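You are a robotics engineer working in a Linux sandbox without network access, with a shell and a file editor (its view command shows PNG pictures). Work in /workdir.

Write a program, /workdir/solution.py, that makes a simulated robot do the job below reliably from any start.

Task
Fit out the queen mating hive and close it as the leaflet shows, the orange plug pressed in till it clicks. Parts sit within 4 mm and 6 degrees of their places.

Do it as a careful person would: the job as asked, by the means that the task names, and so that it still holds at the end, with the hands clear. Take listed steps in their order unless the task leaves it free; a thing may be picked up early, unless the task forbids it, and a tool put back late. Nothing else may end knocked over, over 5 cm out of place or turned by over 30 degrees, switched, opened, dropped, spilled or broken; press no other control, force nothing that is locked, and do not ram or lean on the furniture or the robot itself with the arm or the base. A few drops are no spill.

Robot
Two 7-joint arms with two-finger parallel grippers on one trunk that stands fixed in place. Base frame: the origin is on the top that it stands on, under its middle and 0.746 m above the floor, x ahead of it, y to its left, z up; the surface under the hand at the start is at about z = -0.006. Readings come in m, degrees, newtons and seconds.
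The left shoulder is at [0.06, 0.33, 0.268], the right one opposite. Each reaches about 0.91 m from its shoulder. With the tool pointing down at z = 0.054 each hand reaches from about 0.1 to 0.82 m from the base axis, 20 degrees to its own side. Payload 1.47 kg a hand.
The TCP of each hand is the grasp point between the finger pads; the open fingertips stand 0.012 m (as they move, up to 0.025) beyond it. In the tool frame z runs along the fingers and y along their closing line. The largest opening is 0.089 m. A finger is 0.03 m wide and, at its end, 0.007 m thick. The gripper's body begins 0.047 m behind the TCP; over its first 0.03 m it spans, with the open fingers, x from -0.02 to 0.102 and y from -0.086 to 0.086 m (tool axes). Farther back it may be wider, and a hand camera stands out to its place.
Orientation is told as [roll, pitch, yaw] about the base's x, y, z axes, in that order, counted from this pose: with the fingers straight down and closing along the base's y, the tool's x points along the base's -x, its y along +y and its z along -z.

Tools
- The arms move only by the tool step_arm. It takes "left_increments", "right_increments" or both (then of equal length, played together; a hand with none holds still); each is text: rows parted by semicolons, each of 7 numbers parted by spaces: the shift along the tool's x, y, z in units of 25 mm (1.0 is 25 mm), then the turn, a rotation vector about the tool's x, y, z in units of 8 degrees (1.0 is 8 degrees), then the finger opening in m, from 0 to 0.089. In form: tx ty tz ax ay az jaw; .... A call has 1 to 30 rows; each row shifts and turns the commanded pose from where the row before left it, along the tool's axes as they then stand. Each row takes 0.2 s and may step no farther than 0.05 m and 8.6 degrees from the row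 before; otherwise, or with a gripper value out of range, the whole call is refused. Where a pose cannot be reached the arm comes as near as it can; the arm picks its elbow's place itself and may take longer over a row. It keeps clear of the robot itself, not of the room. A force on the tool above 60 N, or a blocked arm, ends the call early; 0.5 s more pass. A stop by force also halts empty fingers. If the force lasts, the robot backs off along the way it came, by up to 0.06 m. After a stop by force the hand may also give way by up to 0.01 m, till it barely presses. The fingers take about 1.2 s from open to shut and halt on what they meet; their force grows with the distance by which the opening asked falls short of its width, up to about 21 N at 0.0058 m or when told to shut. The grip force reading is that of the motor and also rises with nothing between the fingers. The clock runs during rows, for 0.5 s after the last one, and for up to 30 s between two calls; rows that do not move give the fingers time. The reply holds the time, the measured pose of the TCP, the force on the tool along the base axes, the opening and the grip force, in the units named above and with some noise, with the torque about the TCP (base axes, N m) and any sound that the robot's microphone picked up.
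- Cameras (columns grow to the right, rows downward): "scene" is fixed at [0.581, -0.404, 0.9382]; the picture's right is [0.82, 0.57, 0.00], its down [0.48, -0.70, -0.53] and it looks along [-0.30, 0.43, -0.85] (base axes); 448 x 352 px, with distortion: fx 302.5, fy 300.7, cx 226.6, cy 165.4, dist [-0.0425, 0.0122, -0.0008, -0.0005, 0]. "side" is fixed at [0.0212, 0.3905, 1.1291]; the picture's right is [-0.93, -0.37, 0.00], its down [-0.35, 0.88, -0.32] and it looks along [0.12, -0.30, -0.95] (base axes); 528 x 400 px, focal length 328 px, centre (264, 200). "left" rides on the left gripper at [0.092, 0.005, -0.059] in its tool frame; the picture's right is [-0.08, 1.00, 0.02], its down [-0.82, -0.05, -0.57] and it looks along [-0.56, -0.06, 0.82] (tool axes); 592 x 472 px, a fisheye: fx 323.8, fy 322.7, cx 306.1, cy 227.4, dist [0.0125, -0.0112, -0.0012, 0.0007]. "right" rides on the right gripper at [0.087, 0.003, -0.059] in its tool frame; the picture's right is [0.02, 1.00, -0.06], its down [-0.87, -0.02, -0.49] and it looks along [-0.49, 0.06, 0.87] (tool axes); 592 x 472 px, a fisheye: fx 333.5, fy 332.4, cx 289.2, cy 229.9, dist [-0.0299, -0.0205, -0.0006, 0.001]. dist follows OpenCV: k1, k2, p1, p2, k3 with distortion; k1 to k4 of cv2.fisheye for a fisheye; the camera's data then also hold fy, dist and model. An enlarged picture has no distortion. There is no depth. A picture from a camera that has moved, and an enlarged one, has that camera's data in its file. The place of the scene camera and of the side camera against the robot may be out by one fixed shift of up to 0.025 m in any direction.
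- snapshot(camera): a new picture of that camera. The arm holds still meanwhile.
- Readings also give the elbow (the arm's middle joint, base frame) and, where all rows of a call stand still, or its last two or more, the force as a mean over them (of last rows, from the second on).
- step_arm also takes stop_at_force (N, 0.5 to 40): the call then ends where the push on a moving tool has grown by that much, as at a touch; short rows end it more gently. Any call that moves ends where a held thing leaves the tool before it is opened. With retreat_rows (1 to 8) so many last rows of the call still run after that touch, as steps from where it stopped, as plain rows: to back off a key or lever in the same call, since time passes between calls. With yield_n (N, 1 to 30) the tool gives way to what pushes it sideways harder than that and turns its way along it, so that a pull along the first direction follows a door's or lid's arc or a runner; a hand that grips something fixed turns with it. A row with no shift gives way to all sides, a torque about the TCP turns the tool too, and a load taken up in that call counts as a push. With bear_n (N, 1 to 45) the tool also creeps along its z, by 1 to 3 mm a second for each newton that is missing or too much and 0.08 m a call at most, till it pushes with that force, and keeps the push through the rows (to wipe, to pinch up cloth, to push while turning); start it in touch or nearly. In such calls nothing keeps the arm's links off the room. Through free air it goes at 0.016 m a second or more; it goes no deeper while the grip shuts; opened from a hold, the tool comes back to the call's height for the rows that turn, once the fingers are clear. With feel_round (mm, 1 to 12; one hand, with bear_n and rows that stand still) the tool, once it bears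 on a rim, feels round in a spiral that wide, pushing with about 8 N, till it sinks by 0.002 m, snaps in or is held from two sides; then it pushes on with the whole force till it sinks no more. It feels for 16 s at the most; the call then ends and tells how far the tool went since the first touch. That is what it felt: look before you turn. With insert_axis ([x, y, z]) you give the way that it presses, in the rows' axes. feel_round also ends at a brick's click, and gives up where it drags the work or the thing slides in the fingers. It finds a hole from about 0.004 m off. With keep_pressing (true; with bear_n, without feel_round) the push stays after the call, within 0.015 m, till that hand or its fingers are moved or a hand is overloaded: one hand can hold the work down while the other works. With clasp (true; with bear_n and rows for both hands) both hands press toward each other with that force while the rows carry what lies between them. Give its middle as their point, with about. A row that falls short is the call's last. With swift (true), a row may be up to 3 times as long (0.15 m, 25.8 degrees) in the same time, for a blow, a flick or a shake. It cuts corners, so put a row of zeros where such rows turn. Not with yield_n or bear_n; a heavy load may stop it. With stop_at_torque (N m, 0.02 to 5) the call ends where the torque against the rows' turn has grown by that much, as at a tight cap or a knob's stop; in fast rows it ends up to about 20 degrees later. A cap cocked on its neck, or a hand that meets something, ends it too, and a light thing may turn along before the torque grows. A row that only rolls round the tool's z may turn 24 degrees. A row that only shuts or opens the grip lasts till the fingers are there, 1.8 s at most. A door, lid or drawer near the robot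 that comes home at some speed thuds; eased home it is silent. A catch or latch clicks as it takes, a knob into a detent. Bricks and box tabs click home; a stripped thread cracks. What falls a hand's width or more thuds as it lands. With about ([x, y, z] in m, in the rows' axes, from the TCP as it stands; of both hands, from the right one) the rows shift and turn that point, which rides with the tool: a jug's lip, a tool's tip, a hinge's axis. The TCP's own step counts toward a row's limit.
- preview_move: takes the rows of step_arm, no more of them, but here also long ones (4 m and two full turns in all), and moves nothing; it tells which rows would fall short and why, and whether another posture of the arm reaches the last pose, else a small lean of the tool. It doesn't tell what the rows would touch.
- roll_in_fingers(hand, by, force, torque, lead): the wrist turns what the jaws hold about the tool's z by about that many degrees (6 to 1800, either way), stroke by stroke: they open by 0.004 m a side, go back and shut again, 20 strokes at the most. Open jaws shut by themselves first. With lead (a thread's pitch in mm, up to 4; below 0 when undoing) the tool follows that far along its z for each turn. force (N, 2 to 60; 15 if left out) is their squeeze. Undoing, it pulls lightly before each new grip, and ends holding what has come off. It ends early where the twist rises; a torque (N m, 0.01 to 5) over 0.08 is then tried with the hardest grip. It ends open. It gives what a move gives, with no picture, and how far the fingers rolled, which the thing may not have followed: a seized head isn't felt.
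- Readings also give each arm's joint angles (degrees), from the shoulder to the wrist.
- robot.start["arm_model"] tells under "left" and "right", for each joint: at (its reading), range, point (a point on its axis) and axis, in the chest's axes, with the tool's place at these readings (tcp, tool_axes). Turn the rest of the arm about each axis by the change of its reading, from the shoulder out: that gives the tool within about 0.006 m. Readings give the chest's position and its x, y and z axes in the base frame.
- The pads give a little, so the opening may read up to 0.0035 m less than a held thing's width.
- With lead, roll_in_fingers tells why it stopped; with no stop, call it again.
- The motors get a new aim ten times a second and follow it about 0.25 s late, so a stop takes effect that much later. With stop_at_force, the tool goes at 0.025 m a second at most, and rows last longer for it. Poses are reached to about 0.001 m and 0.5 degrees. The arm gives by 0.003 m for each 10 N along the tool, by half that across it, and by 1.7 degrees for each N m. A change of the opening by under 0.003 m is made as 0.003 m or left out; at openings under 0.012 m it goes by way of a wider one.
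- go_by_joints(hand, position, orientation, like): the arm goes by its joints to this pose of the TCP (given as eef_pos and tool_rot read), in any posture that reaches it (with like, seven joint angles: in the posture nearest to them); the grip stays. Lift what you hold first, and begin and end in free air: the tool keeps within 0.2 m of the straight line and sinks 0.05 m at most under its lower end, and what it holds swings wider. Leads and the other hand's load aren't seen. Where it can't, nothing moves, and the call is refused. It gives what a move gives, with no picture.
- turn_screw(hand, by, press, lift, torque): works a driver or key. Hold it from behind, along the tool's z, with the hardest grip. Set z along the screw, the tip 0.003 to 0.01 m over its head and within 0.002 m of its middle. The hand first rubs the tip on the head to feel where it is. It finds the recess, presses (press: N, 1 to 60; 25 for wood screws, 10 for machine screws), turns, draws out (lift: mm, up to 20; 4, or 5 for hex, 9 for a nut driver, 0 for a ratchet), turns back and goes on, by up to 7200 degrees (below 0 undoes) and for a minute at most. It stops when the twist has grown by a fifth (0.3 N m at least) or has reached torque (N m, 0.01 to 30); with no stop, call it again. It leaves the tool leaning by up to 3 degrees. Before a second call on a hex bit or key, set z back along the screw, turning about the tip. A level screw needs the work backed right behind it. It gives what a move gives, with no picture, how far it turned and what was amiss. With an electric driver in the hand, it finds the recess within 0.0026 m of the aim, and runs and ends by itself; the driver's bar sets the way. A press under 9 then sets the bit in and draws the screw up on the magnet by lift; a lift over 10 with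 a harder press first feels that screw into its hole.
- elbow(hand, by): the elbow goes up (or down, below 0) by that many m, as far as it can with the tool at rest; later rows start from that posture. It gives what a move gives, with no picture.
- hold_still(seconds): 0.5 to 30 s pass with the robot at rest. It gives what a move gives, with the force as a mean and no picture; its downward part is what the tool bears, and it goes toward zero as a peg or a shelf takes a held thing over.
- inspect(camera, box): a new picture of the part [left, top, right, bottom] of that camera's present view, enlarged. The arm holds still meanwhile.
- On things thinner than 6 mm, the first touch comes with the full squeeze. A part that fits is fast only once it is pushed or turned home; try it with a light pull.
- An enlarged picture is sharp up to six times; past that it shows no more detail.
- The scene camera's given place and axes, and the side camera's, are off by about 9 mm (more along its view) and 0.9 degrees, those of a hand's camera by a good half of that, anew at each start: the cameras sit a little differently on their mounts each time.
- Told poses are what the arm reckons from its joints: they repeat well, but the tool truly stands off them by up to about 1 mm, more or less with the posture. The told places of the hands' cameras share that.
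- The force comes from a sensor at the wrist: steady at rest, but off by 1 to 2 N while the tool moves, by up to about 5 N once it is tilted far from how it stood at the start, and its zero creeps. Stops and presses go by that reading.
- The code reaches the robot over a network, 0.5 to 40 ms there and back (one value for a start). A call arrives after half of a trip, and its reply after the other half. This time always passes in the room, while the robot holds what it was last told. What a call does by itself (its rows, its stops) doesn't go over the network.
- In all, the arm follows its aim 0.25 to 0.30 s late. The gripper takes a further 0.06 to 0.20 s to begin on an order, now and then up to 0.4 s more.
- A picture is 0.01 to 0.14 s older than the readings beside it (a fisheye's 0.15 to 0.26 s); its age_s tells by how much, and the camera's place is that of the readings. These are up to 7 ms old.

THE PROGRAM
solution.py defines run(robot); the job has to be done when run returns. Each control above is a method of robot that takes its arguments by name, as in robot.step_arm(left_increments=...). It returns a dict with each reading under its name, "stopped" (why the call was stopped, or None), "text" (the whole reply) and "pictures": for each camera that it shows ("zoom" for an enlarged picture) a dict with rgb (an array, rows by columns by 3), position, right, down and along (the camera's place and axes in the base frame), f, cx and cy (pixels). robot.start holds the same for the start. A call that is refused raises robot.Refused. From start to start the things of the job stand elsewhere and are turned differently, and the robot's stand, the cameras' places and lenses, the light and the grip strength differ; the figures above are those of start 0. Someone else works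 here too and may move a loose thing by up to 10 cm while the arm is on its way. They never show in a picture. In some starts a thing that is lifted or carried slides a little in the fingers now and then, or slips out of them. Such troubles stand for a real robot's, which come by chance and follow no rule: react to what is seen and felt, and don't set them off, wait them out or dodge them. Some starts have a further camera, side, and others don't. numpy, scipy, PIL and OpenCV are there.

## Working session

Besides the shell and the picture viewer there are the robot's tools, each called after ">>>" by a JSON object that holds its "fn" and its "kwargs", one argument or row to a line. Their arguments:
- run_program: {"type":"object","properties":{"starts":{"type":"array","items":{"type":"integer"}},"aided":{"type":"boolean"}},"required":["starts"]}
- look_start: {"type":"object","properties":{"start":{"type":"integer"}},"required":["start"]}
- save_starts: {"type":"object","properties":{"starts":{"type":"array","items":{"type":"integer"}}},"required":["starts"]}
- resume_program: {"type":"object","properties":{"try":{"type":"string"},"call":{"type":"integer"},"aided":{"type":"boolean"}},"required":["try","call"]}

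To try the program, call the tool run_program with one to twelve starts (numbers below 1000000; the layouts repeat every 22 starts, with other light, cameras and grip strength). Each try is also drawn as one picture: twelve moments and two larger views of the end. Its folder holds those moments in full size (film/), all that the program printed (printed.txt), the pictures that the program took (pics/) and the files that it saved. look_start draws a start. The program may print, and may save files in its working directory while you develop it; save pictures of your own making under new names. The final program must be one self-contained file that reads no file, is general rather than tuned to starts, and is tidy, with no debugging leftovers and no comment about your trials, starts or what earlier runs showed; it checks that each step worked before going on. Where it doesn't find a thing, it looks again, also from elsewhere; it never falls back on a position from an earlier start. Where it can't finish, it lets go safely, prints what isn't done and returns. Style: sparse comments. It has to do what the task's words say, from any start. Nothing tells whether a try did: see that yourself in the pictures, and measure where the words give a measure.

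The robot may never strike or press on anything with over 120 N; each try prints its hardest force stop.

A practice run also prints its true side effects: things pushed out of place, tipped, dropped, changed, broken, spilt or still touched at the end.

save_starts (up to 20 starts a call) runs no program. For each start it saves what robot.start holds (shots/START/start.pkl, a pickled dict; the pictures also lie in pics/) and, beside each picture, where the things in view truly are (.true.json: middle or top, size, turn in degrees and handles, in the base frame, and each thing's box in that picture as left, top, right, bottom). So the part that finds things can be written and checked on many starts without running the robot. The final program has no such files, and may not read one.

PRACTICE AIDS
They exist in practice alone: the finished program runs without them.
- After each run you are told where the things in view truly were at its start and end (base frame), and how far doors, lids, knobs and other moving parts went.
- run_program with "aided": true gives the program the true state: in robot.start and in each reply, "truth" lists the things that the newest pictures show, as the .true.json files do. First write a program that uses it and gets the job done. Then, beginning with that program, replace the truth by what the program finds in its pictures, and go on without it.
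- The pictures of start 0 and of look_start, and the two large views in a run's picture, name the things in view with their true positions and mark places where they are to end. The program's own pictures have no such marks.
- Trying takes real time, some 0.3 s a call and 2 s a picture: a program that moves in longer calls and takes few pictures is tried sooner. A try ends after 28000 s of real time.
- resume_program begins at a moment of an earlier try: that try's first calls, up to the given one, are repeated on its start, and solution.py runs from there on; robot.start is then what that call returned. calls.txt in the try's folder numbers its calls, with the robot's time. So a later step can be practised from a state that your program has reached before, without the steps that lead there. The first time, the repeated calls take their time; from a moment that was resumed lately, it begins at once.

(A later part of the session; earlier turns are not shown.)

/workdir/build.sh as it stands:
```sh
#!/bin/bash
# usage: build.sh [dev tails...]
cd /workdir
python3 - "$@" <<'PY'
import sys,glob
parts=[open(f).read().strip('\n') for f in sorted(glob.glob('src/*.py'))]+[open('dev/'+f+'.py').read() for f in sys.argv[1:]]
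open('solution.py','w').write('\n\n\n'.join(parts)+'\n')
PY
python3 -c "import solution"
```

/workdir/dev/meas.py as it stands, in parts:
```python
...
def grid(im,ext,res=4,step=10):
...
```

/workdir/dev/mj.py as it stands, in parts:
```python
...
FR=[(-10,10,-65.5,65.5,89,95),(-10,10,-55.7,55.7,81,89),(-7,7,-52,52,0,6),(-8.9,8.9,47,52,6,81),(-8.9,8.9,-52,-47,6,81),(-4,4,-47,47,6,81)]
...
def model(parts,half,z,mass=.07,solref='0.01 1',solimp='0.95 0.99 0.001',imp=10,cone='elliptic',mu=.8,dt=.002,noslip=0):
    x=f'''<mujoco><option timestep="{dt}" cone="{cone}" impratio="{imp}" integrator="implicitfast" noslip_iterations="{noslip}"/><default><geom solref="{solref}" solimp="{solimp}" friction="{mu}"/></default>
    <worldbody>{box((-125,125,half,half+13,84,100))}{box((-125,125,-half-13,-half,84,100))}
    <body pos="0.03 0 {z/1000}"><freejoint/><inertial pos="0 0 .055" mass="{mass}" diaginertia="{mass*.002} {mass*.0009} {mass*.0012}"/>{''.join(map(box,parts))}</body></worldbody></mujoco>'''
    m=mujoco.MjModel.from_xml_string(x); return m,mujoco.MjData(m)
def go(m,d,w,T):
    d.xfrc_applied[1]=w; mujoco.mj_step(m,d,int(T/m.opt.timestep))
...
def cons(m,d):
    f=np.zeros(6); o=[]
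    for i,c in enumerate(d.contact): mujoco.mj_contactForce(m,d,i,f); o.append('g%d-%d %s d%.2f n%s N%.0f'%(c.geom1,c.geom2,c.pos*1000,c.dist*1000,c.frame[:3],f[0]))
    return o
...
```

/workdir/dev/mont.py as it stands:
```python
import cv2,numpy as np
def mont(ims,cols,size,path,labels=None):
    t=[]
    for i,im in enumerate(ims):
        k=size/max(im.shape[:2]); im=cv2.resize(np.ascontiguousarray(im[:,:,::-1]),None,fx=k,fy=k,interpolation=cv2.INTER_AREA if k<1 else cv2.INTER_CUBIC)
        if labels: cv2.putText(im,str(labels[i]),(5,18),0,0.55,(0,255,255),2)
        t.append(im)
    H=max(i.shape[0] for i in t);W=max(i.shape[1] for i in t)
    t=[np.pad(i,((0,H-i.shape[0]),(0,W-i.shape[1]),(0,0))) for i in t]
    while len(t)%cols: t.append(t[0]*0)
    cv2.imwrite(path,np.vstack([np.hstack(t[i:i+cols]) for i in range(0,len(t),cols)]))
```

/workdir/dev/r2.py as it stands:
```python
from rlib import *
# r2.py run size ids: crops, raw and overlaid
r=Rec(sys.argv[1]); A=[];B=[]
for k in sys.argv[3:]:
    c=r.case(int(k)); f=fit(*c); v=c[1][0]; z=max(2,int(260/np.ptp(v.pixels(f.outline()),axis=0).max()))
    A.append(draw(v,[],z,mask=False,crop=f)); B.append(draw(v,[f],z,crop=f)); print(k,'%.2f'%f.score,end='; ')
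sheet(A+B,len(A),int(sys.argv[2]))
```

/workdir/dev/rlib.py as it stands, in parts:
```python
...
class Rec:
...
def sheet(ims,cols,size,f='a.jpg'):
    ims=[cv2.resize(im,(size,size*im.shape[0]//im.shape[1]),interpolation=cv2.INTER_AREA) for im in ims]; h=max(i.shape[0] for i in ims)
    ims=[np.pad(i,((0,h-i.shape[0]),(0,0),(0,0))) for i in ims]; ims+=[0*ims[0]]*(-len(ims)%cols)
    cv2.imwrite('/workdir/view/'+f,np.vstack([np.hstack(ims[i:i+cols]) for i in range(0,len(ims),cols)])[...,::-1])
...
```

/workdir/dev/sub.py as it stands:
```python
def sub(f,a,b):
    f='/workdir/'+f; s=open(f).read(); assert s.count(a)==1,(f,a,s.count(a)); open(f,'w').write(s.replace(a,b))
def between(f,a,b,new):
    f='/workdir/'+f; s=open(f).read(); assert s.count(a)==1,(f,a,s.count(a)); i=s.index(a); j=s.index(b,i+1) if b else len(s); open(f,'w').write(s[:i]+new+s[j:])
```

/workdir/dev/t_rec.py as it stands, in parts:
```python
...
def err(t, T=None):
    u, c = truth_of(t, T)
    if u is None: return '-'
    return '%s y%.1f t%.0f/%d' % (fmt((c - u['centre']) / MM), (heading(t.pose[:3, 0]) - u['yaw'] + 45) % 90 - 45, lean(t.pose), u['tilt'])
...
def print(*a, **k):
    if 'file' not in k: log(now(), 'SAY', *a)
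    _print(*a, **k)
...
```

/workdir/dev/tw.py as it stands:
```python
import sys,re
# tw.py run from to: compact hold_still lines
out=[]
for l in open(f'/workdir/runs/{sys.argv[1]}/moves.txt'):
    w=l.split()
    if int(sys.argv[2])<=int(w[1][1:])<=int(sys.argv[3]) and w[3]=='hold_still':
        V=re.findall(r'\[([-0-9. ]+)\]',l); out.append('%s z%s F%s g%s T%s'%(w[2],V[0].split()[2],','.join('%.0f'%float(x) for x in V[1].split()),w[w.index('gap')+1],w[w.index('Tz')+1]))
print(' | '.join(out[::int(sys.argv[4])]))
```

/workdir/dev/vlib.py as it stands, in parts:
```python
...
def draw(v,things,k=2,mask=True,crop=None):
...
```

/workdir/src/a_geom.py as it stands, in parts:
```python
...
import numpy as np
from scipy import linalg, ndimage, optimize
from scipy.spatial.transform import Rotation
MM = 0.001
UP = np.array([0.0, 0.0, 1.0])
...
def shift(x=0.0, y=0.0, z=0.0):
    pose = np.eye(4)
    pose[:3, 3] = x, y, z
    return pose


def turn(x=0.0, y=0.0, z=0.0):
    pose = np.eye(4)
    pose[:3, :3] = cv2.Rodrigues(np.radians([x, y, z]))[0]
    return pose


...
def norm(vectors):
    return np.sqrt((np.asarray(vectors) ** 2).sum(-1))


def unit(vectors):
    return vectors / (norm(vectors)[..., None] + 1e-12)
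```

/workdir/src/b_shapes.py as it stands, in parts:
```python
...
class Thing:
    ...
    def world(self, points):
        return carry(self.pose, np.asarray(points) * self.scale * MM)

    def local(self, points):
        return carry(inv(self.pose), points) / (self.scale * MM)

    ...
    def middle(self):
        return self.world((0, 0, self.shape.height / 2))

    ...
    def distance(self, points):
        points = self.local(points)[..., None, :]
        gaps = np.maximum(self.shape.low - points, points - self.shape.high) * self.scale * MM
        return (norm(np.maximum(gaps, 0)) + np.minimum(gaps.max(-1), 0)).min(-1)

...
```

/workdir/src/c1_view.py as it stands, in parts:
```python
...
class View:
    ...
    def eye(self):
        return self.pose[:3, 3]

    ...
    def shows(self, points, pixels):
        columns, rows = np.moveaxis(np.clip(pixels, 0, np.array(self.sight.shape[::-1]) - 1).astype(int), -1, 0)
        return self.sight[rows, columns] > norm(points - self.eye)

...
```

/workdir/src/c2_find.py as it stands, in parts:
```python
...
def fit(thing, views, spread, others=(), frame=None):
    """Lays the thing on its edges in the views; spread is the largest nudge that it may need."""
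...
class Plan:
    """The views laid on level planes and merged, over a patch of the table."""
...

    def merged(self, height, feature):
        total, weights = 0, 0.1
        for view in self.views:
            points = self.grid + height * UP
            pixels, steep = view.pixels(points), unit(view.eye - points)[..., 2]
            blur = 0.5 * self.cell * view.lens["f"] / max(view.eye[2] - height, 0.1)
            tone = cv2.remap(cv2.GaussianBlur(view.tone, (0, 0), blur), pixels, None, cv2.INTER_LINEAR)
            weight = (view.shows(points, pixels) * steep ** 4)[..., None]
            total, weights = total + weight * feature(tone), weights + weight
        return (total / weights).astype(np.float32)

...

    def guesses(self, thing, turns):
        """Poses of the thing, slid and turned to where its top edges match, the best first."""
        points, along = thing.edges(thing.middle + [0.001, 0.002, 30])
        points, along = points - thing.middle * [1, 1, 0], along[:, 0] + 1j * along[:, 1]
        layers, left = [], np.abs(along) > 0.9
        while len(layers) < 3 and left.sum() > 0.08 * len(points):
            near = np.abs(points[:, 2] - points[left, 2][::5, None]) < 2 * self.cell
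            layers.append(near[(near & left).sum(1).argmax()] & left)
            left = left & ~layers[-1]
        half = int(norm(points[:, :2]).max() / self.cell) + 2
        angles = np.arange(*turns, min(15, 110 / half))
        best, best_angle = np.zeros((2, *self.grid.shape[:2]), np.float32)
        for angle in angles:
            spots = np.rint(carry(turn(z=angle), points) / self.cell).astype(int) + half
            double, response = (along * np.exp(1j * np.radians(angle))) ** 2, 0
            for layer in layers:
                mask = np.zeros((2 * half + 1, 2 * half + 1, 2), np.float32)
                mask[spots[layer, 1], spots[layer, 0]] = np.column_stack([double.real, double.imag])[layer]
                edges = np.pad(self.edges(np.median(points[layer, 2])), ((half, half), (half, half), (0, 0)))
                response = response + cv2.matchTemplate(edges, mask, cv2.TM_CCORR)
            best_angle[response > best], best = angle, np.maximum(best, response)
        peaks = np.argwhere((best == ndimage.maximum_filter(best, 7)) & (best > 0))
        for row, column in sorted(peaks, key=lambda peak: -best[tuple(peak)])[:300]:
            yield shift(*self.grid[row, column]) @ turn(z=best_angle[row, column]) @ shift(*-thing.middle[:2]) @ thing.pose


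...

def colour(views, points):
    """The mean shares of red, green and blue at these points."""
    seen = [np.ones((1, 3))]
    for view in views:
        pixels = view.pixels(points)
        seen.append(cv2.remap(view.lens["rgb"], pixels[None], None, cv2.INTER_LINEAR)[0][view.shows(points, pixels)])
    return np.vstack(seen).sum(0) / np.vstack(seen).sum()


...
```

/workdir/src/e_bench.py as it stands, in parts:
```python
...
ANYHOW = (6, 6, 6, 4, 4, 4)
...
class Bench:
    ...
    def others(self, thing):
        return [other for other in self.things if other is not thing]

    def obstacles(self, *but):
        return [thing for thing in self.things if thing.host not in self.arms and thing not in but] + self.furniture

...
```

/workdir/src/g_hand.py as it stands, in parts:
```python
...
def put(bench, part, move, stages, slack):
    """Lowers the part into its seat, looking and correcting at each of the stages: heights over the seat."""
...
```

```bash
cd /workdir/dev && cat > mj3.py <<'EOF'
from mj import *
def R(d): return Rot.from_quat(d.qpos[[4,5,6,3]]).as_matrix()
def skew(d): return np.degrees(np.arccos(abs(R(d)[1,1])))
def pitch(d): return np.degrees(np.arctan2(R(d)[0,2],R(d)[2,2]))
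def N(m,d):
    f=np.zeros(6); s=0
    for i in range(d.ncon): mujoco.mj_contactForce(m,d,i,f); s+=f[0]
    return s
if __name__=='__main__':
 for p in (.25,.6,.85,1.2,1.5):
  for z in (19,40):
   out=[]
   for a in (0,30,45,60):
    m,d=model(FR,52-p,z,solref='0.004 1'); go(m,d,0,1)
    while pitch(d)<a and d.time<400 and N(m,d)>20: go(m,d,[0,0,.7,0,.3,0],.5)
    t=d.time; s0=skew(d); q=d.qpos.copy(); r=[]
    g=np.radians(90-a)
    for ax in ((0,0,1),(np.cos(g/2),0,np.sin(g/2)),(1,0,0)):
        d.qpos[:]=q; d.qvel[:]=0; mujoco.mj_forward(m,d)
        for T in (0,.25,.5,1,1.5,2,3,4,6,8,11,15,99):
            for _ in range(10):
                if N(m,d)>20 and skew(d)<12: go(m,d,[0,0,.7,*np.multiply(ax,T)],1)
            if not(N(m,d)>20 and skew(d)<12): break
        r.append(T)
    out.append('a%d t%.0f s%.1f %s'%(a,t,s0,r))
   print(p,z,' | '.join(out),flush=True)
EOF
time python3 mj3.py
```

```text
0.25 19 a0 t2 snan [0, 0, 0] | a30 t37 s0.0 [0, 0, 0] | a45 t69 s0.0 [0, 0, 0] | a60 t130 s0.0 [0, 0, 0]
0.25 40 a0 t1 s0.0 [8, 11, 99] | a30 t18 s0.0 [0, 0, 0] | a45 t30 s0.0 [0, 0, 0] | a60 t66 s0.0 [0, 0, 0]
0.6 19 a0 t1 s0.0 [15, 99, 99] | a30 t72 s0.0 [0, 0, 0] | a45 t135 snan [0, 0, 0] | a60 t259 snan [0, 0, 0]
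0.6 40 a0 t1 s0.0 [15, 99, 99] | a30 t34 snan [0, 0, 0] | a45 t59 snan [0, 0, 0] | a60 t131 s0.0 [0, 0, 0]
0.85 19 a0 t2 s0.0 [99, 99, 99] | a30 t137 s0.0 [0, 0, 0] | a45 t260 s0.0 [0, 0, 0] | a60 t400 snan [0, 0, 0]
0.85 40 a0 t2 s0.0 [0, 0, 0] | a30 t67 s0.0 [0, 0, 0] | a45 t114 snan [0, 0, 0] | a60 t254 snan [0, 0, 0]
1.2 19 a0 t2 s0.0 [99, 99, 99] | a30 t161 s0.0 [0, 0, 0] | a45 t307 snan [0, 0, 0] | a60 t400 s0.0 [0, 0, 0]
1.2 40 a0 t1 s0.0 [99, 99, 99] | a30 t78 s0.0 [0, 0, 0] | a45 t135 s0.0 [0, 0, 0] | a60 t300 s0.0 [0, 0, 0]
1.5 19 a0 t2 snan [0, 0, 0] | a30 t161 s0.0 [0, 0, 0] | a45 t307 snan [0, 0, 0] | a60 t400 s0.0 [0, 0, 0]
1.5 40 a0 t2 s0.0 [0, 0, 0] | a30 t78 s0.0 [0, 0, 0] | a45 t135 s0.0 [0, 0, 99] | a60 t300 s0.0 [0, 0, 0]/workdir/dev/mj3.py:3: RuntimeWarning: invalid value encountered in arccos
  def skew(d): return np.degrees(np.arccos(abs(R(d)[1,1])))

real	0m28.072s
user	0m28.243s
sys	0m0.031s
```

```bash
cd /workdir/dev && sed -i 's/np.arccos(abs(R(d)\[1,1\]))/np.arccos(min(1,abs(R(d)[1,1])))/' mj3.py && time python3 mj3.py
```

```text
0.25 19 a0 t2 s0.0 [8, 11, 99] | a30 t37 s0.0 [11, 11, 99] | a45 t69 s0.0 [11, 11, 15] | a60 t130 s0.0 [15, 11, 11]
0.25 40 a0 t1 s0.0 [8, 11, 99] | a30 t18 s0.0 [11, 11, 99] | a45 t30 s0.0 [15, 11, 15] | a60 t66 s0.0 [15, 11, 11]
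0.6 19 a0 t1 s0.0 [15, 99, 99] | a30 t72 s0.0 [99, 99, 99] | a45 t135 s0.0 [99, 15, 99] | a60 t259 s0.0 [99, 15, 99]
0.6 40 a0 t1 s0.0 [15, 99, 99] | a30 t34 s0.0 [99, 15, 99] | a45 t59 s0.0 [99, 15, 99] | a60 t131 s0.0 [99, 15, 99]
0.85 19 a0 t2 s0.0 [99, 99, 99] | a30 t137 s0.0 [99, 99, 99] | a45 t260 s0.0 [99, 99, 99] | a60 t400 s0.0 [99, 99, 99]
0.85 40 a0 t2 s0.0 [99, 99, 99] | a30 t67 s0.0 [99, 99, 99] | a45 t114 s0.0 [99, 99, 99] | a60 t254 s0.0 [99, 99, 99]
1.2 19 a0 t2 s0.0 [99, 99, 99] | a30 t161 s0.0 [99, 99, 99] | a45 t307 s0.0 [99, 99, 99] | a60 t400 s0.0 [99, 99, 99]
1.2 40 a0 t1 s0.0 [99, 99, 99] | a30 t78 s0.0 [99, 99, 99] | a45 t135 s0.0 [99, 99, 99] | a60 t300 s0.0 [99, 99, 99]
1.5 19 a0 t2 s0.0 [15, 99, 99] | a30 t161 s0.0 [99, 99, 99] | a45 t307 s0.0 [99, 99, 99] | a60 t400 s0.0 [99, 99, 99]
1.5 40 a0 t2 s0.0 [15, 99, 99] | a30 t78 s0.0 [99, 99, 99] | a45 t135 s0.0 [99, 15, 99] | a60 t300 s0.0 [99, 15, 99]WARNING: Nan, Inf or huge value in QACC at DOF 0. The simulation is unstable. Time = 192.5200.

WARNING: Nan, Inf or huge value in QACC at DOF 1. The simulation is unstable. Time = 616.9640.

WARNING: Nan, Inf or huge value in QACC at DOF 0. The simulation is unstable. Time = 155.0220.

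WARNING: Nan, Inf or huge value in QACC at DOF 2. The simulation is unstable. Time = 417.6000.

WARNING: Nan, Inf or huge value in QACC at DOF 1. The simulation is unstable. Time = 489.4900.

WARNING: Nan, Inf or huge value in QACC at DOF 2. The simulation is unstable. Time = 501.8700.

WARNING: Nan, Inf or huge value in QACC at DOF 1. The simulation is unstable. Time = 122.3400.

WARNING: Nan, Inf or huge value in QACC at DOF 0. The simulation is unstable. Time = 187.4900.

WARNING: Nan, Inf or huge value in QACC at DOF 2. The simulation is unstable. Time = 356.1820.

WARNING: Nan, Inf or huge value in QACC at DOF 0. The simulation is unstable. Time = 375.6760.

WARNING: Nan, Inf or huge value in QACC at DOF 2. The simulation is unstable. Time = 376.7860.

WARNING: Nan, Inf or huge value in QACC at DOF 2. The simulation is unstable. Time = 541.7560.

WARNING: Nan, Inf or huge value in QACC at DOF 0. The simulation is unstable. Time = 281.9420.

WARNING: Nan, Inf or huge value in QACC at DOF 2. The simulation is unstable. Time = 548.3560.

WARNING: Nan, Inf or huge value in QACC at DOF 2. The simulation is unstable. Time = 641.7920.

WARNING: Nan, Inf or huge value in QACC at DOF 2. The simulation is unstable. Time = 320.0480.

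WARNING: Nan, Inf or huge value in QACC at DOF 1. The simulation is unstable. Time = 659.9760.


real	1m9.546s
user	1m9.704s
sys	0m0.036s
```

```bash
cd /workdir/dev && cat > mj4.py <<'EOF'
from mj3 import *
mujoco.set_mju_user_warning(lambda s:None)
for p in (.25,.6,.85,1.2,1.5):
   out=[]
   for a in (30,45,60):
    m,d=model(FR,52-p,50,solref='0.004 1'); go(m,d,0,1)
    while pitch(d)<a and d.time<400 and N(m,d)>20: go(m,d,[0,0,.7,0,1,0],.2)
    q=d.qpos.copy(); r=[]
    if p==1.5 and a==60: print(*cons(m,d),sep='\n')
    g=np.radians(90-a)
    for ax in ((np.cos(g/2),0,np.sin(g/2)),):
        for T in (.5,1,2,3,4,6,8,11):
            for _ in range(100):
                if N(m,d)>20 and skew(d)<12: go(m,d,[0,0,.7,*np.multiply(ax,T)],1)
            r.append(skew(d))
            if not(N(m,d)>20 and skew(d)<12): break
    out.append('a%d %s'%(a,np.round(r,1)))
   print(p,' | '.join(out),flush=True)
EOF
time python3 mj4.py
```

```text
0.25 a30 [ 0.6  1.2  2.2  3.   3.8 13.6] | a45 [ 0.7  1.3  2.3  3.   3.8 12.1] | a60 [ 0.8  1.4  2.4  3.1  3.7 13.6]
0.6 a30 [ 0.1  0.3  0.6  0.9  1.2  1.9  3.2 14.3] | a45 [ 0.2  0.3  0.7  1.   1.3  2.   3.4 12.5] | a60 [ 0.2  0.4  0.7  1.1  1.4  2.1  3.4 14.5]
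0.85 a30 [0.1 0.2 0.3 0.5 0.7 1.2 2.1 4.8] | a45 [0.1 0.2 0.3 0.5 0.8 1.4 2.3 5.4] | a60 [0.1 0.2 0.4 0.6 0.8 1.5 2.7 5.3]
1.2 a30 [0.5 0.9 1.5 1.8 2.  2.5 3.1 4.9] | a45 [0.5 1.  1.6 1.9 2.1 2.6 3.3 5.2] | a60 [0.5 1.  1.7 2.  2.2 3.1 3.8 6.2]
g0-5 [-1.71 51.25 84.  ] d-1.50 n[ 0. -1.  0.] N656
g0-5 [ 26.05  51.25 100.  ] d-1.50 n[ 0. -1.  0.] N656
g0-5 [33.94 51.25 84.  ] d-1.50 n[ 0. -1.  0.] N656
g0-5 [ 61.71  51.25 100.  ] d-1.50 n[ 0. -1.  0.] N656
g1-6 [ 61.71 -51.25 100.  ] d-1.50 n[0. 1. 0.] N656
g1-6 [ 33.94 -51.25  84.  ] d-1.50 n[0. 1. 0.] N656
g1-6 [ 26.05 -51.25 100.  ] d-1.50 n[0. 1. 0.] N656
g1-6 [ -1.71 -51.25  84.  ] d-1.50 n[0. 1. 0.] N656
1.5 a30 [2.  2.9 3.2 3.4 3.6 4.  4.6 7.2] | a45 [ 2.1  3.   3.3  3.5  3.7  4.2  4.8 13.9] | a60 [ 2.2  3.   3.4  3.9  4.1  4.6  5.4 12.8]
real	0m37.213s
user	0m37.351s
sys	0m0.040s
```

```bash
cd /workdir/dev && cat > mj5.py <<'EOF'
from mj3 import *
mujoco.set_mju_user_warning(lambda s:None)
p,a=1.5,45
m,d=model(FR,52-p,50,solref='0.004 1'); go(m,d,0,1)
while pitch(d)<a: go(m,d,[0,0,.7,0,1,0],.2)
g=np.radians(90-a); ax=(np.cos(g/2),0,np.sin(g/2))
for T in (.3,2,2,2):
    go(m,d,[0,0,.7,*np.multiply(ax,T)],100); print(T,skew(d),pitch(d),R(d)[:,1])
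    if T==.3: print(*cons(m,d)[:4],sep='\n')
print(*cons(m,d),sep='\n')
EOF
time python3 mj5.py
```

```text
0.3 1.4725630966879286 44.88801489317253 [-0.02  1.    0.02]
g0-5 [32.7  51.36 84.  ] d-1.71 n[ 0. -1. -0.] N749
g0-5 [ 48.64  51.35 100.  ] d-1.71 n[ 0. -1. -0.] N746
g0-5 [ 7.58 51.13 84.  ] d-1.26 n[ 0. -1. -0.] N552
g0-5 [ 23.52  51.13 100.  ] d-1.25 n[ 0. -1. -0.] N549
2 3.300129062524539 44.30767305187858 [-0.04  1.    0.04]
2 3.3009369215694147 44.47028771142086 [-0.04  1.    0.04]
2 3.301735538977614 44.631946842445565 [-0.04  1.    0.04]
g0-5 [30.37 51.47 84.  ] d-1.94 n[ 0. -1. -0.] N848
g0-5 [ 46.16  51.44 100.  ] d-1.89 n[ 0. -1. -0.] N826
g0-5 [ 5.39 50.98 84.  ] d-0.95 n[ 0. -1. -0.] N410
g0-5 [ 21.19  50.95 100.  ] d-0.90 n[ 0. -1. -0.] N367
g1-6 [ 29.59 -51.47 100.  ] d-1.94 n[-0.  1.  0.] N848
g1-6 [ 13.8  -51.44  84.  ] d-1.89 n[-0.  1.  0.] N826
g1-6 [ 54.57 -50.98 100.  ] d-0.95 n[-0.  1.  0.] N410
g1-6 [ 38.77 -50.95  84.  ] d-0.90 n[-0.  1.  0.] N367
real	0m1.766s
user	0m1.899s
sys	0m0.052s
```

```bash
cd /workdir && python3 dev/tw.py 027_start101 590 659 4; echo; python3 dev/tw.py 027_start101 654 659 1; echo; python3 dev/tw.py 027_start102 355 390 1; echo; python3 dev/tw.py 027_start104 395 437 1
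```

```text
r z178.3 F3,-0,-3 g10.8 T0.12 | r z179.3 F0,0,-10 g10.8 T0.12 | r z180.3 F2,0,-8 g10.8 T0.19 | r z181.3 F2,0,-10 g10.8 T0.33 | r z182.0 F0,-0,-13 g10.8 T0.05 | r z183.2 F1,0,-9 g10.8 T0.15 | r z184.1 F4,0,-9 g10.8 T0.20 | r z185.0 F1,1,-12 g10.8 T0.20 | r z186.0 F2,-0,-9 g10.8 T0.22 | r z187.2 F2,-0,-11 g10.8 T0.22 | r z188.3 F2,-0,-8 g10.8 T0.19 | r z189.1 F1,0,-7 g10.8 T0.18 | r z190.1 F2,-0,-10 g10.8 T0.14 | r z190.9 F1,-1,-12 g10.8 T0.19 | r z192.2 F1,-0,-8 g10.8 T0.17

r z190.9 F1,-1,-12 g10.8 T0.19 | r z191.2 F1,-1,-10 g10.8 T0.19 | r z191.5 F1,-1,-10 g10.8 T0.18 | r z191.7 F1,-1,-9 g10.8 T0.18 | r z192.2 F1,-0,-8 g10.8 T0.17 | r z194.7 F1,-0,0 g0.0 T0.00

r z128.0 F-1,3,-2 g11.2 T-0.08 | r z128.1 F4,6,-6 g10.8 T0.01 | r z128.2 F2,5,-7 g10.8 T0.02 | r z128.3 F0,4,-7 g10.8 T0.01 | r z128.6 F2,4,-10 g10.8 T0.23 | r z128.8 F3,4,-12 g10.8 T0.26 | r z129.3 F3,4,-11 g10.8 T0.31 | r z130.7 F-2,0,-14 g10.4 T0.35 | r z131.2 F-3,0,-14 g10.8 T0.40 | r z131.4 F-3,-0,-13 g10.8 T0.43 | r z131.9 F-4,-1,-12 g10.8 T0.46 | r z132.4 F-4,-1,-11 g10.8 T0.49 | r z132.8 F-4,-1,-11 g10.8 T0.51 | r z133.3 F-4,-1,-10 g10.8 T0.55 | r z133.7 F-4,-2,-10 g10.8 T0.58 | r z136.8 F-1,2,-9 g10.8 T0.66 | r z137.1 F-0,4,-11 g10.4 T-0.22 | r z137.4 F1,1,-7 g10.4 T0.16 | r z137.5 F3,0,-11 g10.4 T0.02 | r z138.2 F2,-1,-10 g10.4 T0.46 | r z140.4 F1,-2,-6 g10.8 T0.70 | r z145.5 F1,-5,1 g13.6 T0.73 | r z147.5 F1,-1,-1 g0.0 T0.01

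l z134.2 F-0,-0,-3 g10.8 T0.05 | l z134.3 F-1,-1,-6 g10.8 T0.06 | l z134.5 F-1,-1,-12 g10.8 T0.06 | l z135.3 F-0,-1,-10 g10.8 T0.04 | l z135.9 F-0,-0,-8 g10.8 T0.02 | l z136.4 F-0,-0,-7 g10.8 T-0.01 | l z136.7 F-1,-0,-10 g10.8 T-0.02 | l z137.2 F-1,-0,-8 g10.8 T-0.07 | l z137.6 F-1,-0,-6 g10.8 T-0.11 | l z137.8 F-0,2,-11 g10.8 T-0.23 | l z138.4 F-0,3,-10 g10.8 T-0.21 | l z139.0 F-0,3,-9 g10.8 T-0.25 | l z139.6 F-1,3,-8 g10.8 T-0.28 | l z140.1 F-1,3,-8 g10.8 T-0.33 | l z140.2 F-1,3,-7 g10.8 T-0.40 | l z140.7 F-1,-2,-8 g10.8 T-0.43 | l z140.8 F-3,-2,-8 g10.8 T-0.49 | l z141.4 F-3,-1,-8 g10.8 T-0.53 | l z141.5 F-4,-1,-9 g10.8 T-0.56 | l z142.1 F-4,-0,-9 g11.2 T-0.78 | l z142.6 F-5,0,-8 g11.2 T-0.83 | l z143.1 F-5,1,-7 g11.7 T-0.91 | l z143.4 F-4,0,-8 g10.8 T-0.52 | l z143.9 F-3,1,-8 g11.2 T-0.93 | l z153.8 F2,1,3 g12.3 T-0.29 | l z153.7 F3,0,-0 g12.3 T-0.28 | l z158.1 F3,0,-2 g12.3 T-0.23 | l z170.0 F3,-0,-2 g12.3 T-0.26
```

```bash
cd /workdir/dev && python3 r2.py 027_start101 420 54 55; cd ..; grep -n "TOUCH\|force on the tool changed" runs/027_start101/moves.txt | tail -4 | cut -c1-110; grep "PLAN frame" runs/027_start101/out.txt | tail -4; grep "excluder\|frame" runs/027_start101/out.txt | grep found
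```

```text
54 0.69; 55 0.65; 855:3419 #859 l step_arm [349.5 -243.5 123.9] [-0.1 -0.4 2.6] gap 31.7 Tz -0.01 miss [-0.4 -0.1 3.3]0.3 stoppe
881:3461 #885 l step_arm [349.3 -243.8 123.8] [0.0 -0.2 2.3] gap 31.7 Tz -0.01 miss [-0.5 -0.4 3.2]0.2 stopped
907:3502 #911 l step_arm [350.2 -243.8 123.7] [0.0 -0.2 2.6] gap 31.7 Tz -0.01 miss [0.2 -0.5 3.1]0.1 stopped 
933:3544 #937 l step_arm [349.4 -243.5 124.0] [0.0 -0.1 2.3] gap 31.7 Tz -0.02 miss [-0.3 -0.3 3.2]0.4 stopped
3408 #850 PLAN frame left to box slant 0/0 drop 0 cost 0.1  
3445 #875 PLAN frame left to box slant 0/0 drop 0 cost 0.1  
3487 #901 PLAN frame left to box slant 0/0 drop 0 cost 0.1  
3529 #927 PLAN frame left to box slant 0/0 drop 0 cost 0.1  
   found frame 0.71 [-0.5 -1.2 -0.6] y-0.1 t0/0
   found frame 0.71 [-0.4 0.4 -0.4] y-0.2 t0/0
   found excluder 0.66 [-0.6 -0.4 -0.6] y-0.1 t0/0
   found frame 0.63 [-0.3 0.2 -0.2] y-0.5 t0/0
   found frame 0.57 [0.4 0.5 -0.4] y0.1 t1/0
```

View /workdir/view/a.jpg

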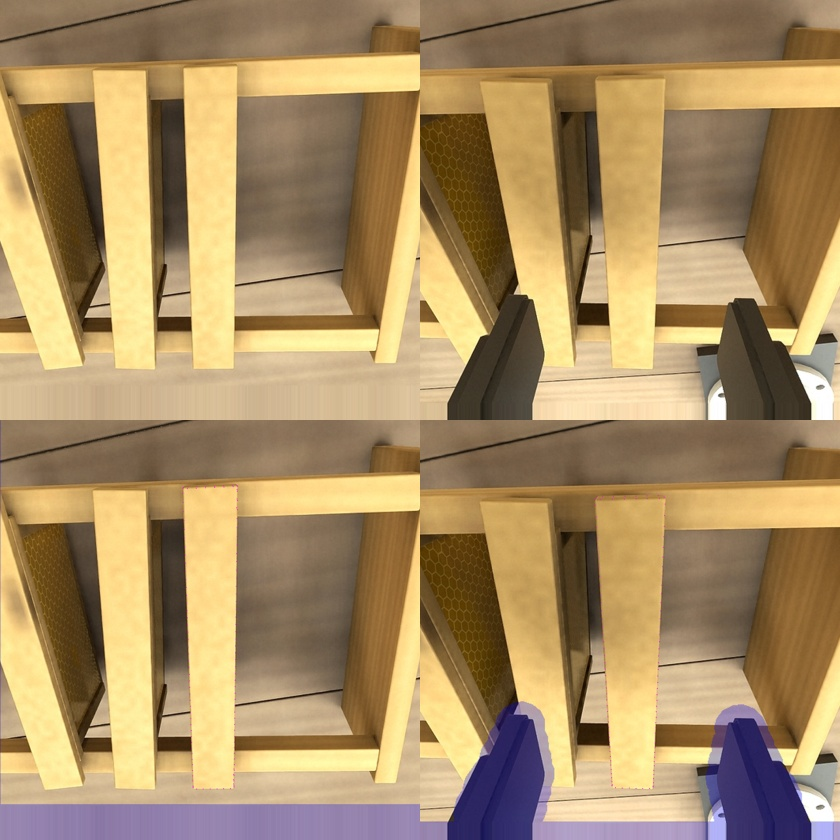

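```bash
cd /workdir
cat src/c1_view.py; cat dev/vlib.py | head -40
```

```text
# ---------------------------------------------------------------- pictures

def camera_pose(picture):
    pose = shift(*picture["position"])
    pose[:3, :3] = np.column_stack([picture["right"], picture["down"], picture["along"]])
    return squared(pose)


class Camera:
    """A hand's camera: where it is told to sit on the tool, and how far off that it truly sits."""

    def __init__(self, picture, tool):
        self.lens = {key: value for key, value in picture.items() if key != "rgb"}
        self.size = np.array(picture["rgb"].shape[1::-1])
        self.mount = inv(tool) @ camera_pose(picture)
        self.pose = np.eye(4)


def project(lens, points):
    if lens.get("model") == "fisheye":
        radius = norm(points[..., :2]) + 1e-12
        angle = np.minimum(np.arctan2(radius, points[..., 2]), 1.4)
        gain = angle * np.polyval([*lens["dist"][::-1], 1], angle ** 2) / radius
    else:
        gain = 1 / np.maximum(points[..., 2], 0.005)
    focal = np.array([lens["f"], lens.get("fy", lens["f"])])
    return points[..., :2] * gain[..., None] * focal + [lens["cx"] - 0.5, lens["cy"] - 0.5]


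class View:
    """A picture from a hand's camera; balls are the robot's parts that may be in the way."""

    def __init__(self, camera, picture, balls):
        self.camera, self.lens, self.told = camera, picture, camera_pose(picture)
        rgb = cv2.GaussianBlur(picture["rgb"].astype(np.float32), (0, 0), 0.7)
        self.tone = rgb + 1.5 * (rgb - rgb.mean(2, keepdims=True))
        self.sight = np.where(ndimage.minimum_filter(rgb.max(2), 7, mode="constant") > 4, 9, 0).astype(np.float32)
        centres = carry(inv(self.pose), balls[:, :3])
        angles = np.linspace(0, 2 * np.pi, 16)[:, None]
        for centre, radius in sorted(zip(centres, balls[:, 3] + 0.004), key=lambda ball: -norm(ball[0])):
            if centre[2] > 0 and norm(centre) > 1.2 * radius:
                across = unit(np.cross(centre, [0, 1, 0])) * radius / np.sqrt(1 - (radius / norm(centre)) ** 2)
                ring = centre + np.cos(angles) * across + np.sin(angles) * np.cross(unit(centre), across)
                cv2.fillConvexPoly(self.sight, project(picture, ring).astype(np.int32), norm(centre) - radius)

    @property
    def pose(self):
        return self.told @ self.camera.pose

    @property
    def eye(self):
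        return self.pose[:3, 3]

    def pixels(self, points):
        return project(self.lens, carry(inv(self.pose), points)).astype(np.float32)

    def shows(self, points, pixels):
        columns, rows = np.moveaxis(np.clip(pixels, 0, np.array(self.sight.shape[::-1]) - 1).astype(int), -1, 0)
        return self.sight[rows, columns] > norm(points - self.eye)

    def edges_near(self, thing, others, reach):
        """For each edge point in sight: its normal, the size of a pixel there, and the picture's edges beside it."""
        points, along = thing.edges(self.eye, others)
        pixels, normals = self.pixels(points), np.cross(unit(points - self.eye), along)
        keep = self.shows(points, pixels) & (norm(normals) > 0.3)
        if keep.sum() < 6:
            return None
        points, along, pixels, normals = points[keep], along[keep], pixels[keep], unit(normals[keep])
        along = unit(self.pixels(points + MM * along) - pixels)
        across = along[:, ::-1] * [1, -1]
        size = MM / ((self.pixels(points + MM * normals) - pixels) * across).sum(1)
        count = int(min(reach / np.median(np.abs(size)), 80)) + 5
        steps = np.arange(-count - 0.5, count + 1)
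        lines = [cv2.remap(self.tone, (pixels[:, None] + steps[:, None] * across[:, None] + side * along[:, None])
                           .astype(np.float32), None, cv2.INTER_LINEAR, borderMode=cv2.BORDER_REPLICATE)
                 for side in (-1.5, 0, 1.5)]
        light = lines[1].mean((1, 2))[:, None] + 30
        slope, aslant = norm(np.diff(sum(lines), axis=1)) / 3 / light, (lines[2] - lines[0])
        aslant = norm(aslant[:, 1:-2] + aslant[:, 2:-1]) / 6 / light
        before, here, after = slope[:, :-2], slope[:, 1:-1], slope[:, 2:]
        strength = np.maximum(here - 1.5 * aslant - 0.004, 0) * (here > before) * (here >= after)
        offsets = np.arange(1 - count, count) + (after - before) / np.maximum(4 * here - 2 * before - 2 * after, 1e-6)
        best = np.argsort(-strength, 1)[:, :3 + count // 6]
        strength, offsets = np.take_along_axis(strength, best, 1), np.take_along_axis(offsets, best, 1)
        return points, normals, np.abs(size), offsets * size[:, None], strength / (strength + 0.025)
import sys,pickle,time
sys.path[:0]=['/workdir','/workdir/dev']
from solution import *
from mont import mont
from builtins import print
np.set_printoptions(suppress=True,linewidth=200,precision=2)
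class Fake:
    def __init__(s,st): s.start=st
def load(path,cal=None):
    d,T,st=pickle.load(open(path,'rb')); rd=dict(st); rb=Fake(st)
    A={h:Arm(rb,h,rd) for h in('left','right')}; A['left'].other=A['right'];A['right'].other=A['left']; V=[]
    for h in cal or (): A[h].camera.pose=cal[h]
    for tag,side,p,r in d:
        rd.update(r); v=View(A[side].camera,p,np.vstack([b for a in A.values() for b in a.balls(a.joints,a.gap)])); v.tag=tag; v.side=side; V.append(v)
    return V,T,A
def draw(v,things,k=2,mask=True,crop=None):
    im=v.lens['rgb'].copy()
    if mask: m=v.sight<8; im[m]=im[m]*0.7+np.array([0,0,70])
    im=cv2.resize(im,None,fx=k,fy=k,interpolation=cv2.INTER_CUBIC)
    for i,t in enumerate(things):
        p,_=t.edges(v.eye,[o for o in things if o is not t]); u=v.pixels(p); u=u[v.shows(p,u)]
        for q in u: cv2.circle(im,(int(round((q[0]+.5)*k-.5)),int(round((q[1]+.5)*k-.5))),1 if crop is not None else 2,[(255,0,255),(0,255,0),(0,0,255),(0,255,255)][i%4],-1)
    if crop is not None:
        u=v.pixels(crop.outline())*k; c=(u.min(0)+u.max(0))/2; w=int((u.max(0)-u.min(0)).max()*1.3)+20; im=cv2.getRectSubPix(im,(min(w,1400),)*2,(float(c[0]),float(c[1])))
    return im
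LOGS={24:'/workdir/runs/014_start24/log.pkl',**{s:f'/workdir/runs/015_start{s}/log.pkl' for s in (22,25,27,30,31,34,36,37,41)}}
SC=np.array([1.0206,1.0551,0.9505,1.0853,0.9686,1.0369,1.0728,0.9429,1.0493,0.957,0.9522,1.0112,1.0135,1.0853,1.0499,0.9649,1.0653,1.0627,1.0389,1.0811,0.9895,1.0389])/1.0038
def edge_stats(pairs,sym=(0,1),reach=1.5,minn=150):
    import collections
    G=collections.defaultdict(list)
    for t,v,others in pairs:
        e=v.edges_near(t,others,reach*MM)
        if e is None: continue
        p,n,size,off,st=e; m=st*np.exp(-.5*(off/(reach*MM))**2); k=m.argmax(1); r=np.arange(len(k)); off=off[r,k]/MM; m=m[r,k]
        L=t.local(p); n=n@t.pose[:3,:3]; cr=t.shape.creases
        from scipy.spatial import cKDTree
        d,j=cKDTree(cr[:,:3]).query(L)
        for i in np.where(d<1e-3)[0]:
            a=np.abs(cr[j[i],3:]); 
            if a.max()<.9999: continue
```

```bash
cd /workdir && cat > /tmp/e.py <<'EOF'
import sys; sys.path.insert(0,'/workdir/dev')
from sub import *
between('src/c2_find.py','    def merged(self, height, feature):','    def guesses(','''    def slopes(self, height):
        """For each view: its tone's slopes along y and x on the plane at this height, and how well it sees them."""
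        points = self.grid + height * UP
        for view in self.views:
            pixels, steep = view.pixels(points), unit(view.eye - points)[..., 2]
            blur = 0.5 * self.cell * view.lens["f"] / max(view.eye[2] - height, 0.1)
            tone = cv2.remap(cv2.GaussianBlur(view.tone, (0, 0), blur), pixels, None, cv2.INTER_LINEAR)
            yield (np.gradient(tone, axis=(0, 1)) / (tone.mean(2, keepdims=True) + 30),
                   (view.shows(points, pixels) * steep ** 4)[..., None])

    def edges(self, height):
        """The edges at this height, each as the cosine and sine of twice its direction."""
        level, total, weights = round(height / self.cell), 0, 0.1
        if level not in self.levels:
            for (dy, dx), weight in self.slopes(level * self.cell):
                double = np.stack([(dy ** 2 - dx ** 2).sum(2), -2 * (dx * dy).sum(2)], -1)
                total, weights = total + weight * double / (norm(double)[..., None] + 0.05 ** 2), weights + weight
            self.levels[level] = (total / weights).astype(np.float32)
        return self.levels[level]

    def cloud(self, heights):
        """Points of surfaces: where the views agree better than at any other of the heights."""
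        agreement = []
        for height in heights:
            seen = [(np.dstack(slopes), weight > 0) for slopes, weight in self.slopes(height)]
            seen = np.array([shows * slopes / (norm(slopes)[..., None] + 0.02) for slopes, shows in seen])
            pairs = (norm(seen.sum(0)) ** 2 - (norm(seen) ** 2).sum(0)) / len(seen) / (len(seen) - 1)
            agreement.append(cv2.GaussianBlur(pairs, (0, 0), 1.5))
        return (self.grid + heights[np.argmax(agreement, 0), None] * UP)[np.max(agreement, 0) > 0.25]

''')
EOF
python3 /tmp/e.py; ./build.sh t_common t_rec; cd dev; cat > c1.py <<'EOF'
from rlib import *
def case(run,n0,name,target):
    r=Rec(run); ids=[i for i,d in enumerate(r.R['views']) if d['n']>n0][:6]; V=[r.view(i) for i in ids]
    B=r.B; part=min([t for t in B.things if t.name==name and t.host is not B.box],key=lambda t:norm(t.middle[:2]-target)); return r,V,B,part
CASES=[('027_start93',886,'frame',(.483,-.02)),('027_start102',417,'excluder',(.54,.055)),('027_start94',270,'float',(.2,-.35)),('027_start96',210,'float',(.05,-.53))]
if __name__=='__main__':
  ims=[];raw=[]
  for c in CASES:
    r,V,B,part=case(*c); t=time.time(); P=Plan(V,part.middle-.17,part.middle+.17,.0015); C=P.cloud(B.level+np.arange(0,.21,.002)); 
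    U=C[np.min([o.distance(C) for o in B.obstacles(part)],0)>.004]; print(len(C),len(U),time.time()-t,[np.round(v.eye,2) for v in V])
    im=np.zeros(P.grid.shape,np.uint8)
    for Q,k in ((C,0),(U,1)):
        ij=np.rint((Q-P.grid[0,0])[:,:2]/.0015).astype(int); im[ij[:,1],ij[:,0]]=cv2.applyColorMap(((Q[:,2]-B.level)/.21*255).astype(np.uint8),cv2.COLORMAP_JET)[:,0,::-1] if k else 70
    ims.append(cv2.resize(im[::-1],None,fx=2,fy=2,interpolation=0)); raw.append(V[1].lens['rgb'])
  sheet(raw+ims,4,340)
EOF
python3 c1.py
```

```text
26346 13673 6.1958277225494385 [array([ 0.4 , -0.05,  0.41]), array([0.33, 0.06, 0.4 ]), array([0.5 , 0.04, 0.41]), array([ 0.43, -0.15,  0.66]), array([ 0.34, -0.14,  0.63]), array([ 0.38, -0.02,  0.66])]
1890 899 6.0459983348846436 [array([0.53, 0.09, 0.4 ]), array([0.43, 0.2 , 0.38]), array([0.56, 0.21, 0.4 ]), array([ 0.53, -0.03,  0.5 ]), array([0.4 , 0.15, 0.47]), array([0.59, 0.13, 0.5 ])]
7519 4294 6.830341339111328 [array([ 0.28, -0.46,  0.62]), array([ 0.27, -0.3 ,  0.62]), array([ 0.41, -0.39,  0.6 ]), array([ 0.21, -0.24,  0.29]), array([ 0.3 , -0.34,  0.29]), array([ 0.22, -0.35,  0.3 ])]
5055 2445 6.793949127197266 [array([ 0.07, -0.6 ,  0.57]), array([ 0.15, -0.39,  0.54]), array([ 0.23, -0.56,  0.57]), array([-0.01, -0.53,  0.31]), array([ 0.14, -0.46,  0.29]), array([ 0.1 , -0.55,  0.31])]
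```

View /workdir/view/a.jpg

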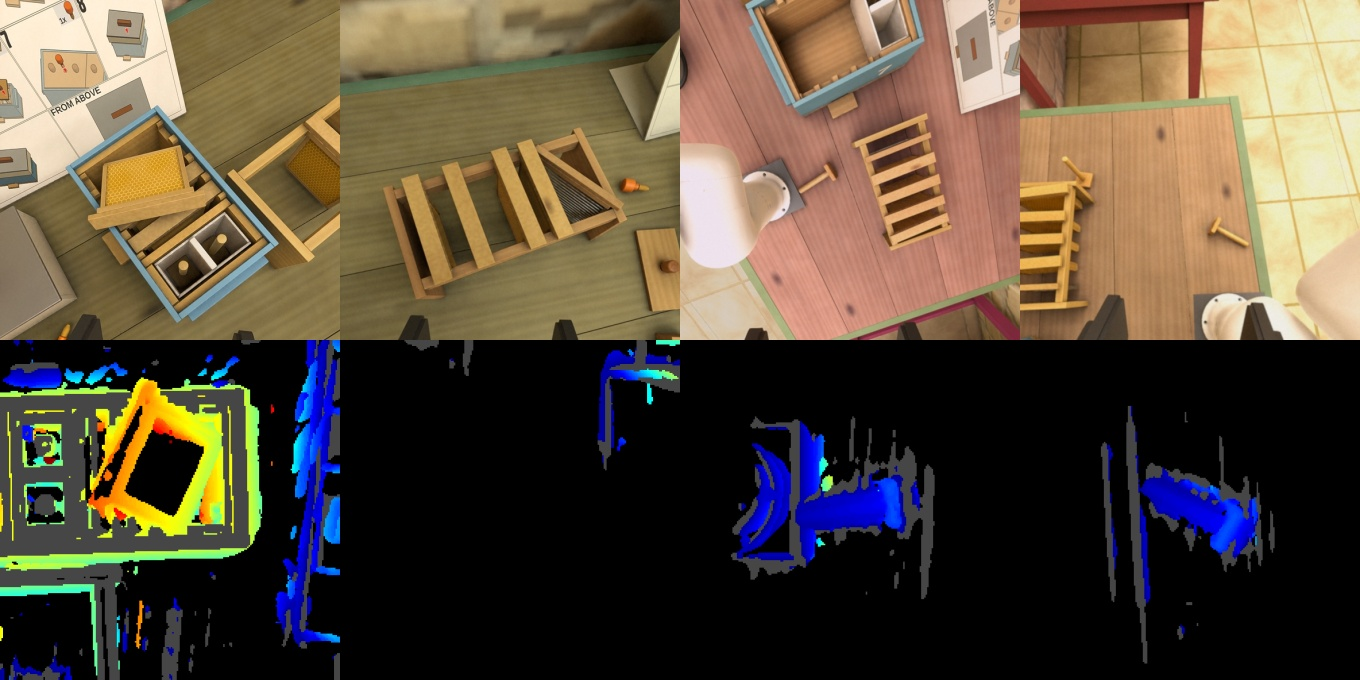

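```bash
cd /workdir && cat > /tmp/e.py <<'EOF'
import sys; sys.path.insert(0,'/workdir/dev')
from sub import *
between('src/c2_find.py','    def cloud(self, heights):','    def guesses(','''    def cloud(self, heights):
        """Points on edges in space: where the views agree, and better than close by."""
        agreement = []
        for height in heights:
            seen = [(np.dstack(slopes), weight > 0) for slopes, weight in self.slopes(height)]
            seen = np.array([shows * slopes / (norm(slopes)[..., None] + 0.03) for slopes, shows in seen])
            agreement.append((norm(seen.sum(0)) ** 2 - (norm(seen) ** 2).sum(0)) / len(seen) / (len(seen) - 1))
        agreement = ndimage.gaussian_filter(np.array(agreement), (0, 1, 1))
        ridges = (agreement > 0.2) & (agreement > 0.93 * ndimage.maximum_filter(agreement, (9, 3, 3)))
        return (self.grid + heights[:, None, None, None] * UP)[ridges & (agreement == agreement.max(0))]

''')
sub('src/c2_find.py','def colour(views, points):','''def poses_in(cloud, thing, others):
    """Poses in which the thing takes up many of the points, the best first."""
    def misses(values):
        trial = thing.put(shift(*seed + values[:3] * MM) @ turn(*values[3:]) @ start)
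        to_edges = edges.query(trial.local(near))[0]
        sunk = np.min([other.distance(trial.world(edges.data[::25])) for other in close], 0).clip(max=0)
        return np.concatenate([trial.distance(near) / MM, to_edges / 2, sunk / MM])

    random, found = np.random.default_rng(0), []
    edges = spatial.KDTree(thing.shape.edges(np.array([999.0, 0, 0]))[:, :3])
    crowd = spatial.KDTree(cloud).query_ball_point(cloud, thing.radius / 2, return_length=True)
    for point in random.choice(cloud, 80, p=crowd / crowd.sum()):
        near = random.permutation(cloud[norm(cloud - point) < 1.8 * thing.radius])[:80]
        seed, close = np.median(near, 0), [other for other in others if other.distance(point) < 0.3]
        start = turn(*Rotation.random(random_state=random).as_rotvec(degrees=True)) @ shift(*-thing.middle) @ thing.pose
        values = np.zeros(6)
        for softness in (8, 2):
            values = optimize.least_squares(misses, values, loss="cauchy", f_scale=softness, x_scale=10, max_nfev=15).x
        trial = thing.put(shift(*seed + values[:3] * MM) @ turn(*values[3:]) @ start)
        trial.score = np.exp(-(edges.query(trial.local(cloud))[0] / 4) ** 2).sum()
        found.append(trial)
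    return sorted(found, key=lambda trial: -trial.score)


def colour(views, points):''')
sub('src/a_geom.py','ndimage, optimize','ndimage, optimize, spatial')
EOF
python3 /tmp/e.py; ./build.sh t_common t_rec; cd dev; cat > c2.py <<'EOF'
from c1 import *
ims=[];raw=[]
for c in CASES:
    r,V,B,part=case(*c); t=time.time(); m=np.array([*c[3],0]); P=Plan(V,m-.17,m+.17,.002); C=P.cloud(B.level+np.arange(0,.21,.002)); O=B.obstacles(part)
    U=C[np.min([o.distance(C) for o in O],0)>.004]; t1=time.time()
    G=poses_in(U,part,O); t2=time.time(); F=[fit(g,V,ANYHOW,B.others(part)) for g in G[:12]]
    print(len(C),len(U),'%.0f %.0f %.0f'%(t1-t,t2-t1,time.time()-t2)); print(' ',' '.join('%.0f/%.2f'%(g.score,f.score) for g,f in zip(G,F))); f=max(F,key=lambda f:f.score); print(' ',err(f,V[0].truth))
    im=np.zeros(P.grid.shape,np.uint8)
    for Q,k in ((C,0),(U,1)):
        ij=np.rint((Q-P.grid[0,0])[:,:2]/.002).astype(int); im[ij[:,1],ij[:,0]]=cv2.applyColorMap(((Q[:,2]-B.level)/.21*255).astype(np.uint8),cv2.COLORMAP_JET)[:,0,::-1] if k else 70
    ims.append(cv2.resize(im[::-1],None,fx=2,fy=2,interpolation=0)); raw.append(draw(V[0],[f],3,crop=f))
sheet(raw+ims,4,340)
EOF
python3 c2.py
```

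```text
6221 3141 4 10 1
  329/0.47 263/0.24 236/0.18 235/0.13 235/0.11 224/0.20 221/0.06 221/0.15 214/0.15 213/0.17 211/0.07 210/0.14
  [-0.1 -0.5 -0.4] y-0.5 t69/69
3654 988 4 8 1
  112/0.26 98/0.19 96/0.26 90/0.16 86/0.28 86/0.17 83/0.16 79/0.11 78/0.19 75/0.18 72/0.08 72/0.12
  [14.8 -20.8 3.3] y0.9 t26/4
1561 836 5 6 1
  109/0.06 103/0.08 97/0.35 97/0.10 96/0.06 95/0.05 94/0.17 93/0.05 93/0.07 93/0.06 92/0.06 92/0.06
  [-0.9 0.0 -0.1] y-42.8 t99/99
1104 458 5 3 1
  117/0.36 113/0.34 111/0.31 110/0.16 108/0.31 107/0.16 107/0.21 106/0.18 104/0.15 104/0.29 104/0.15 101/0.29
  [-1.0 -0.5 0.1] y-14.1 t100/99
```

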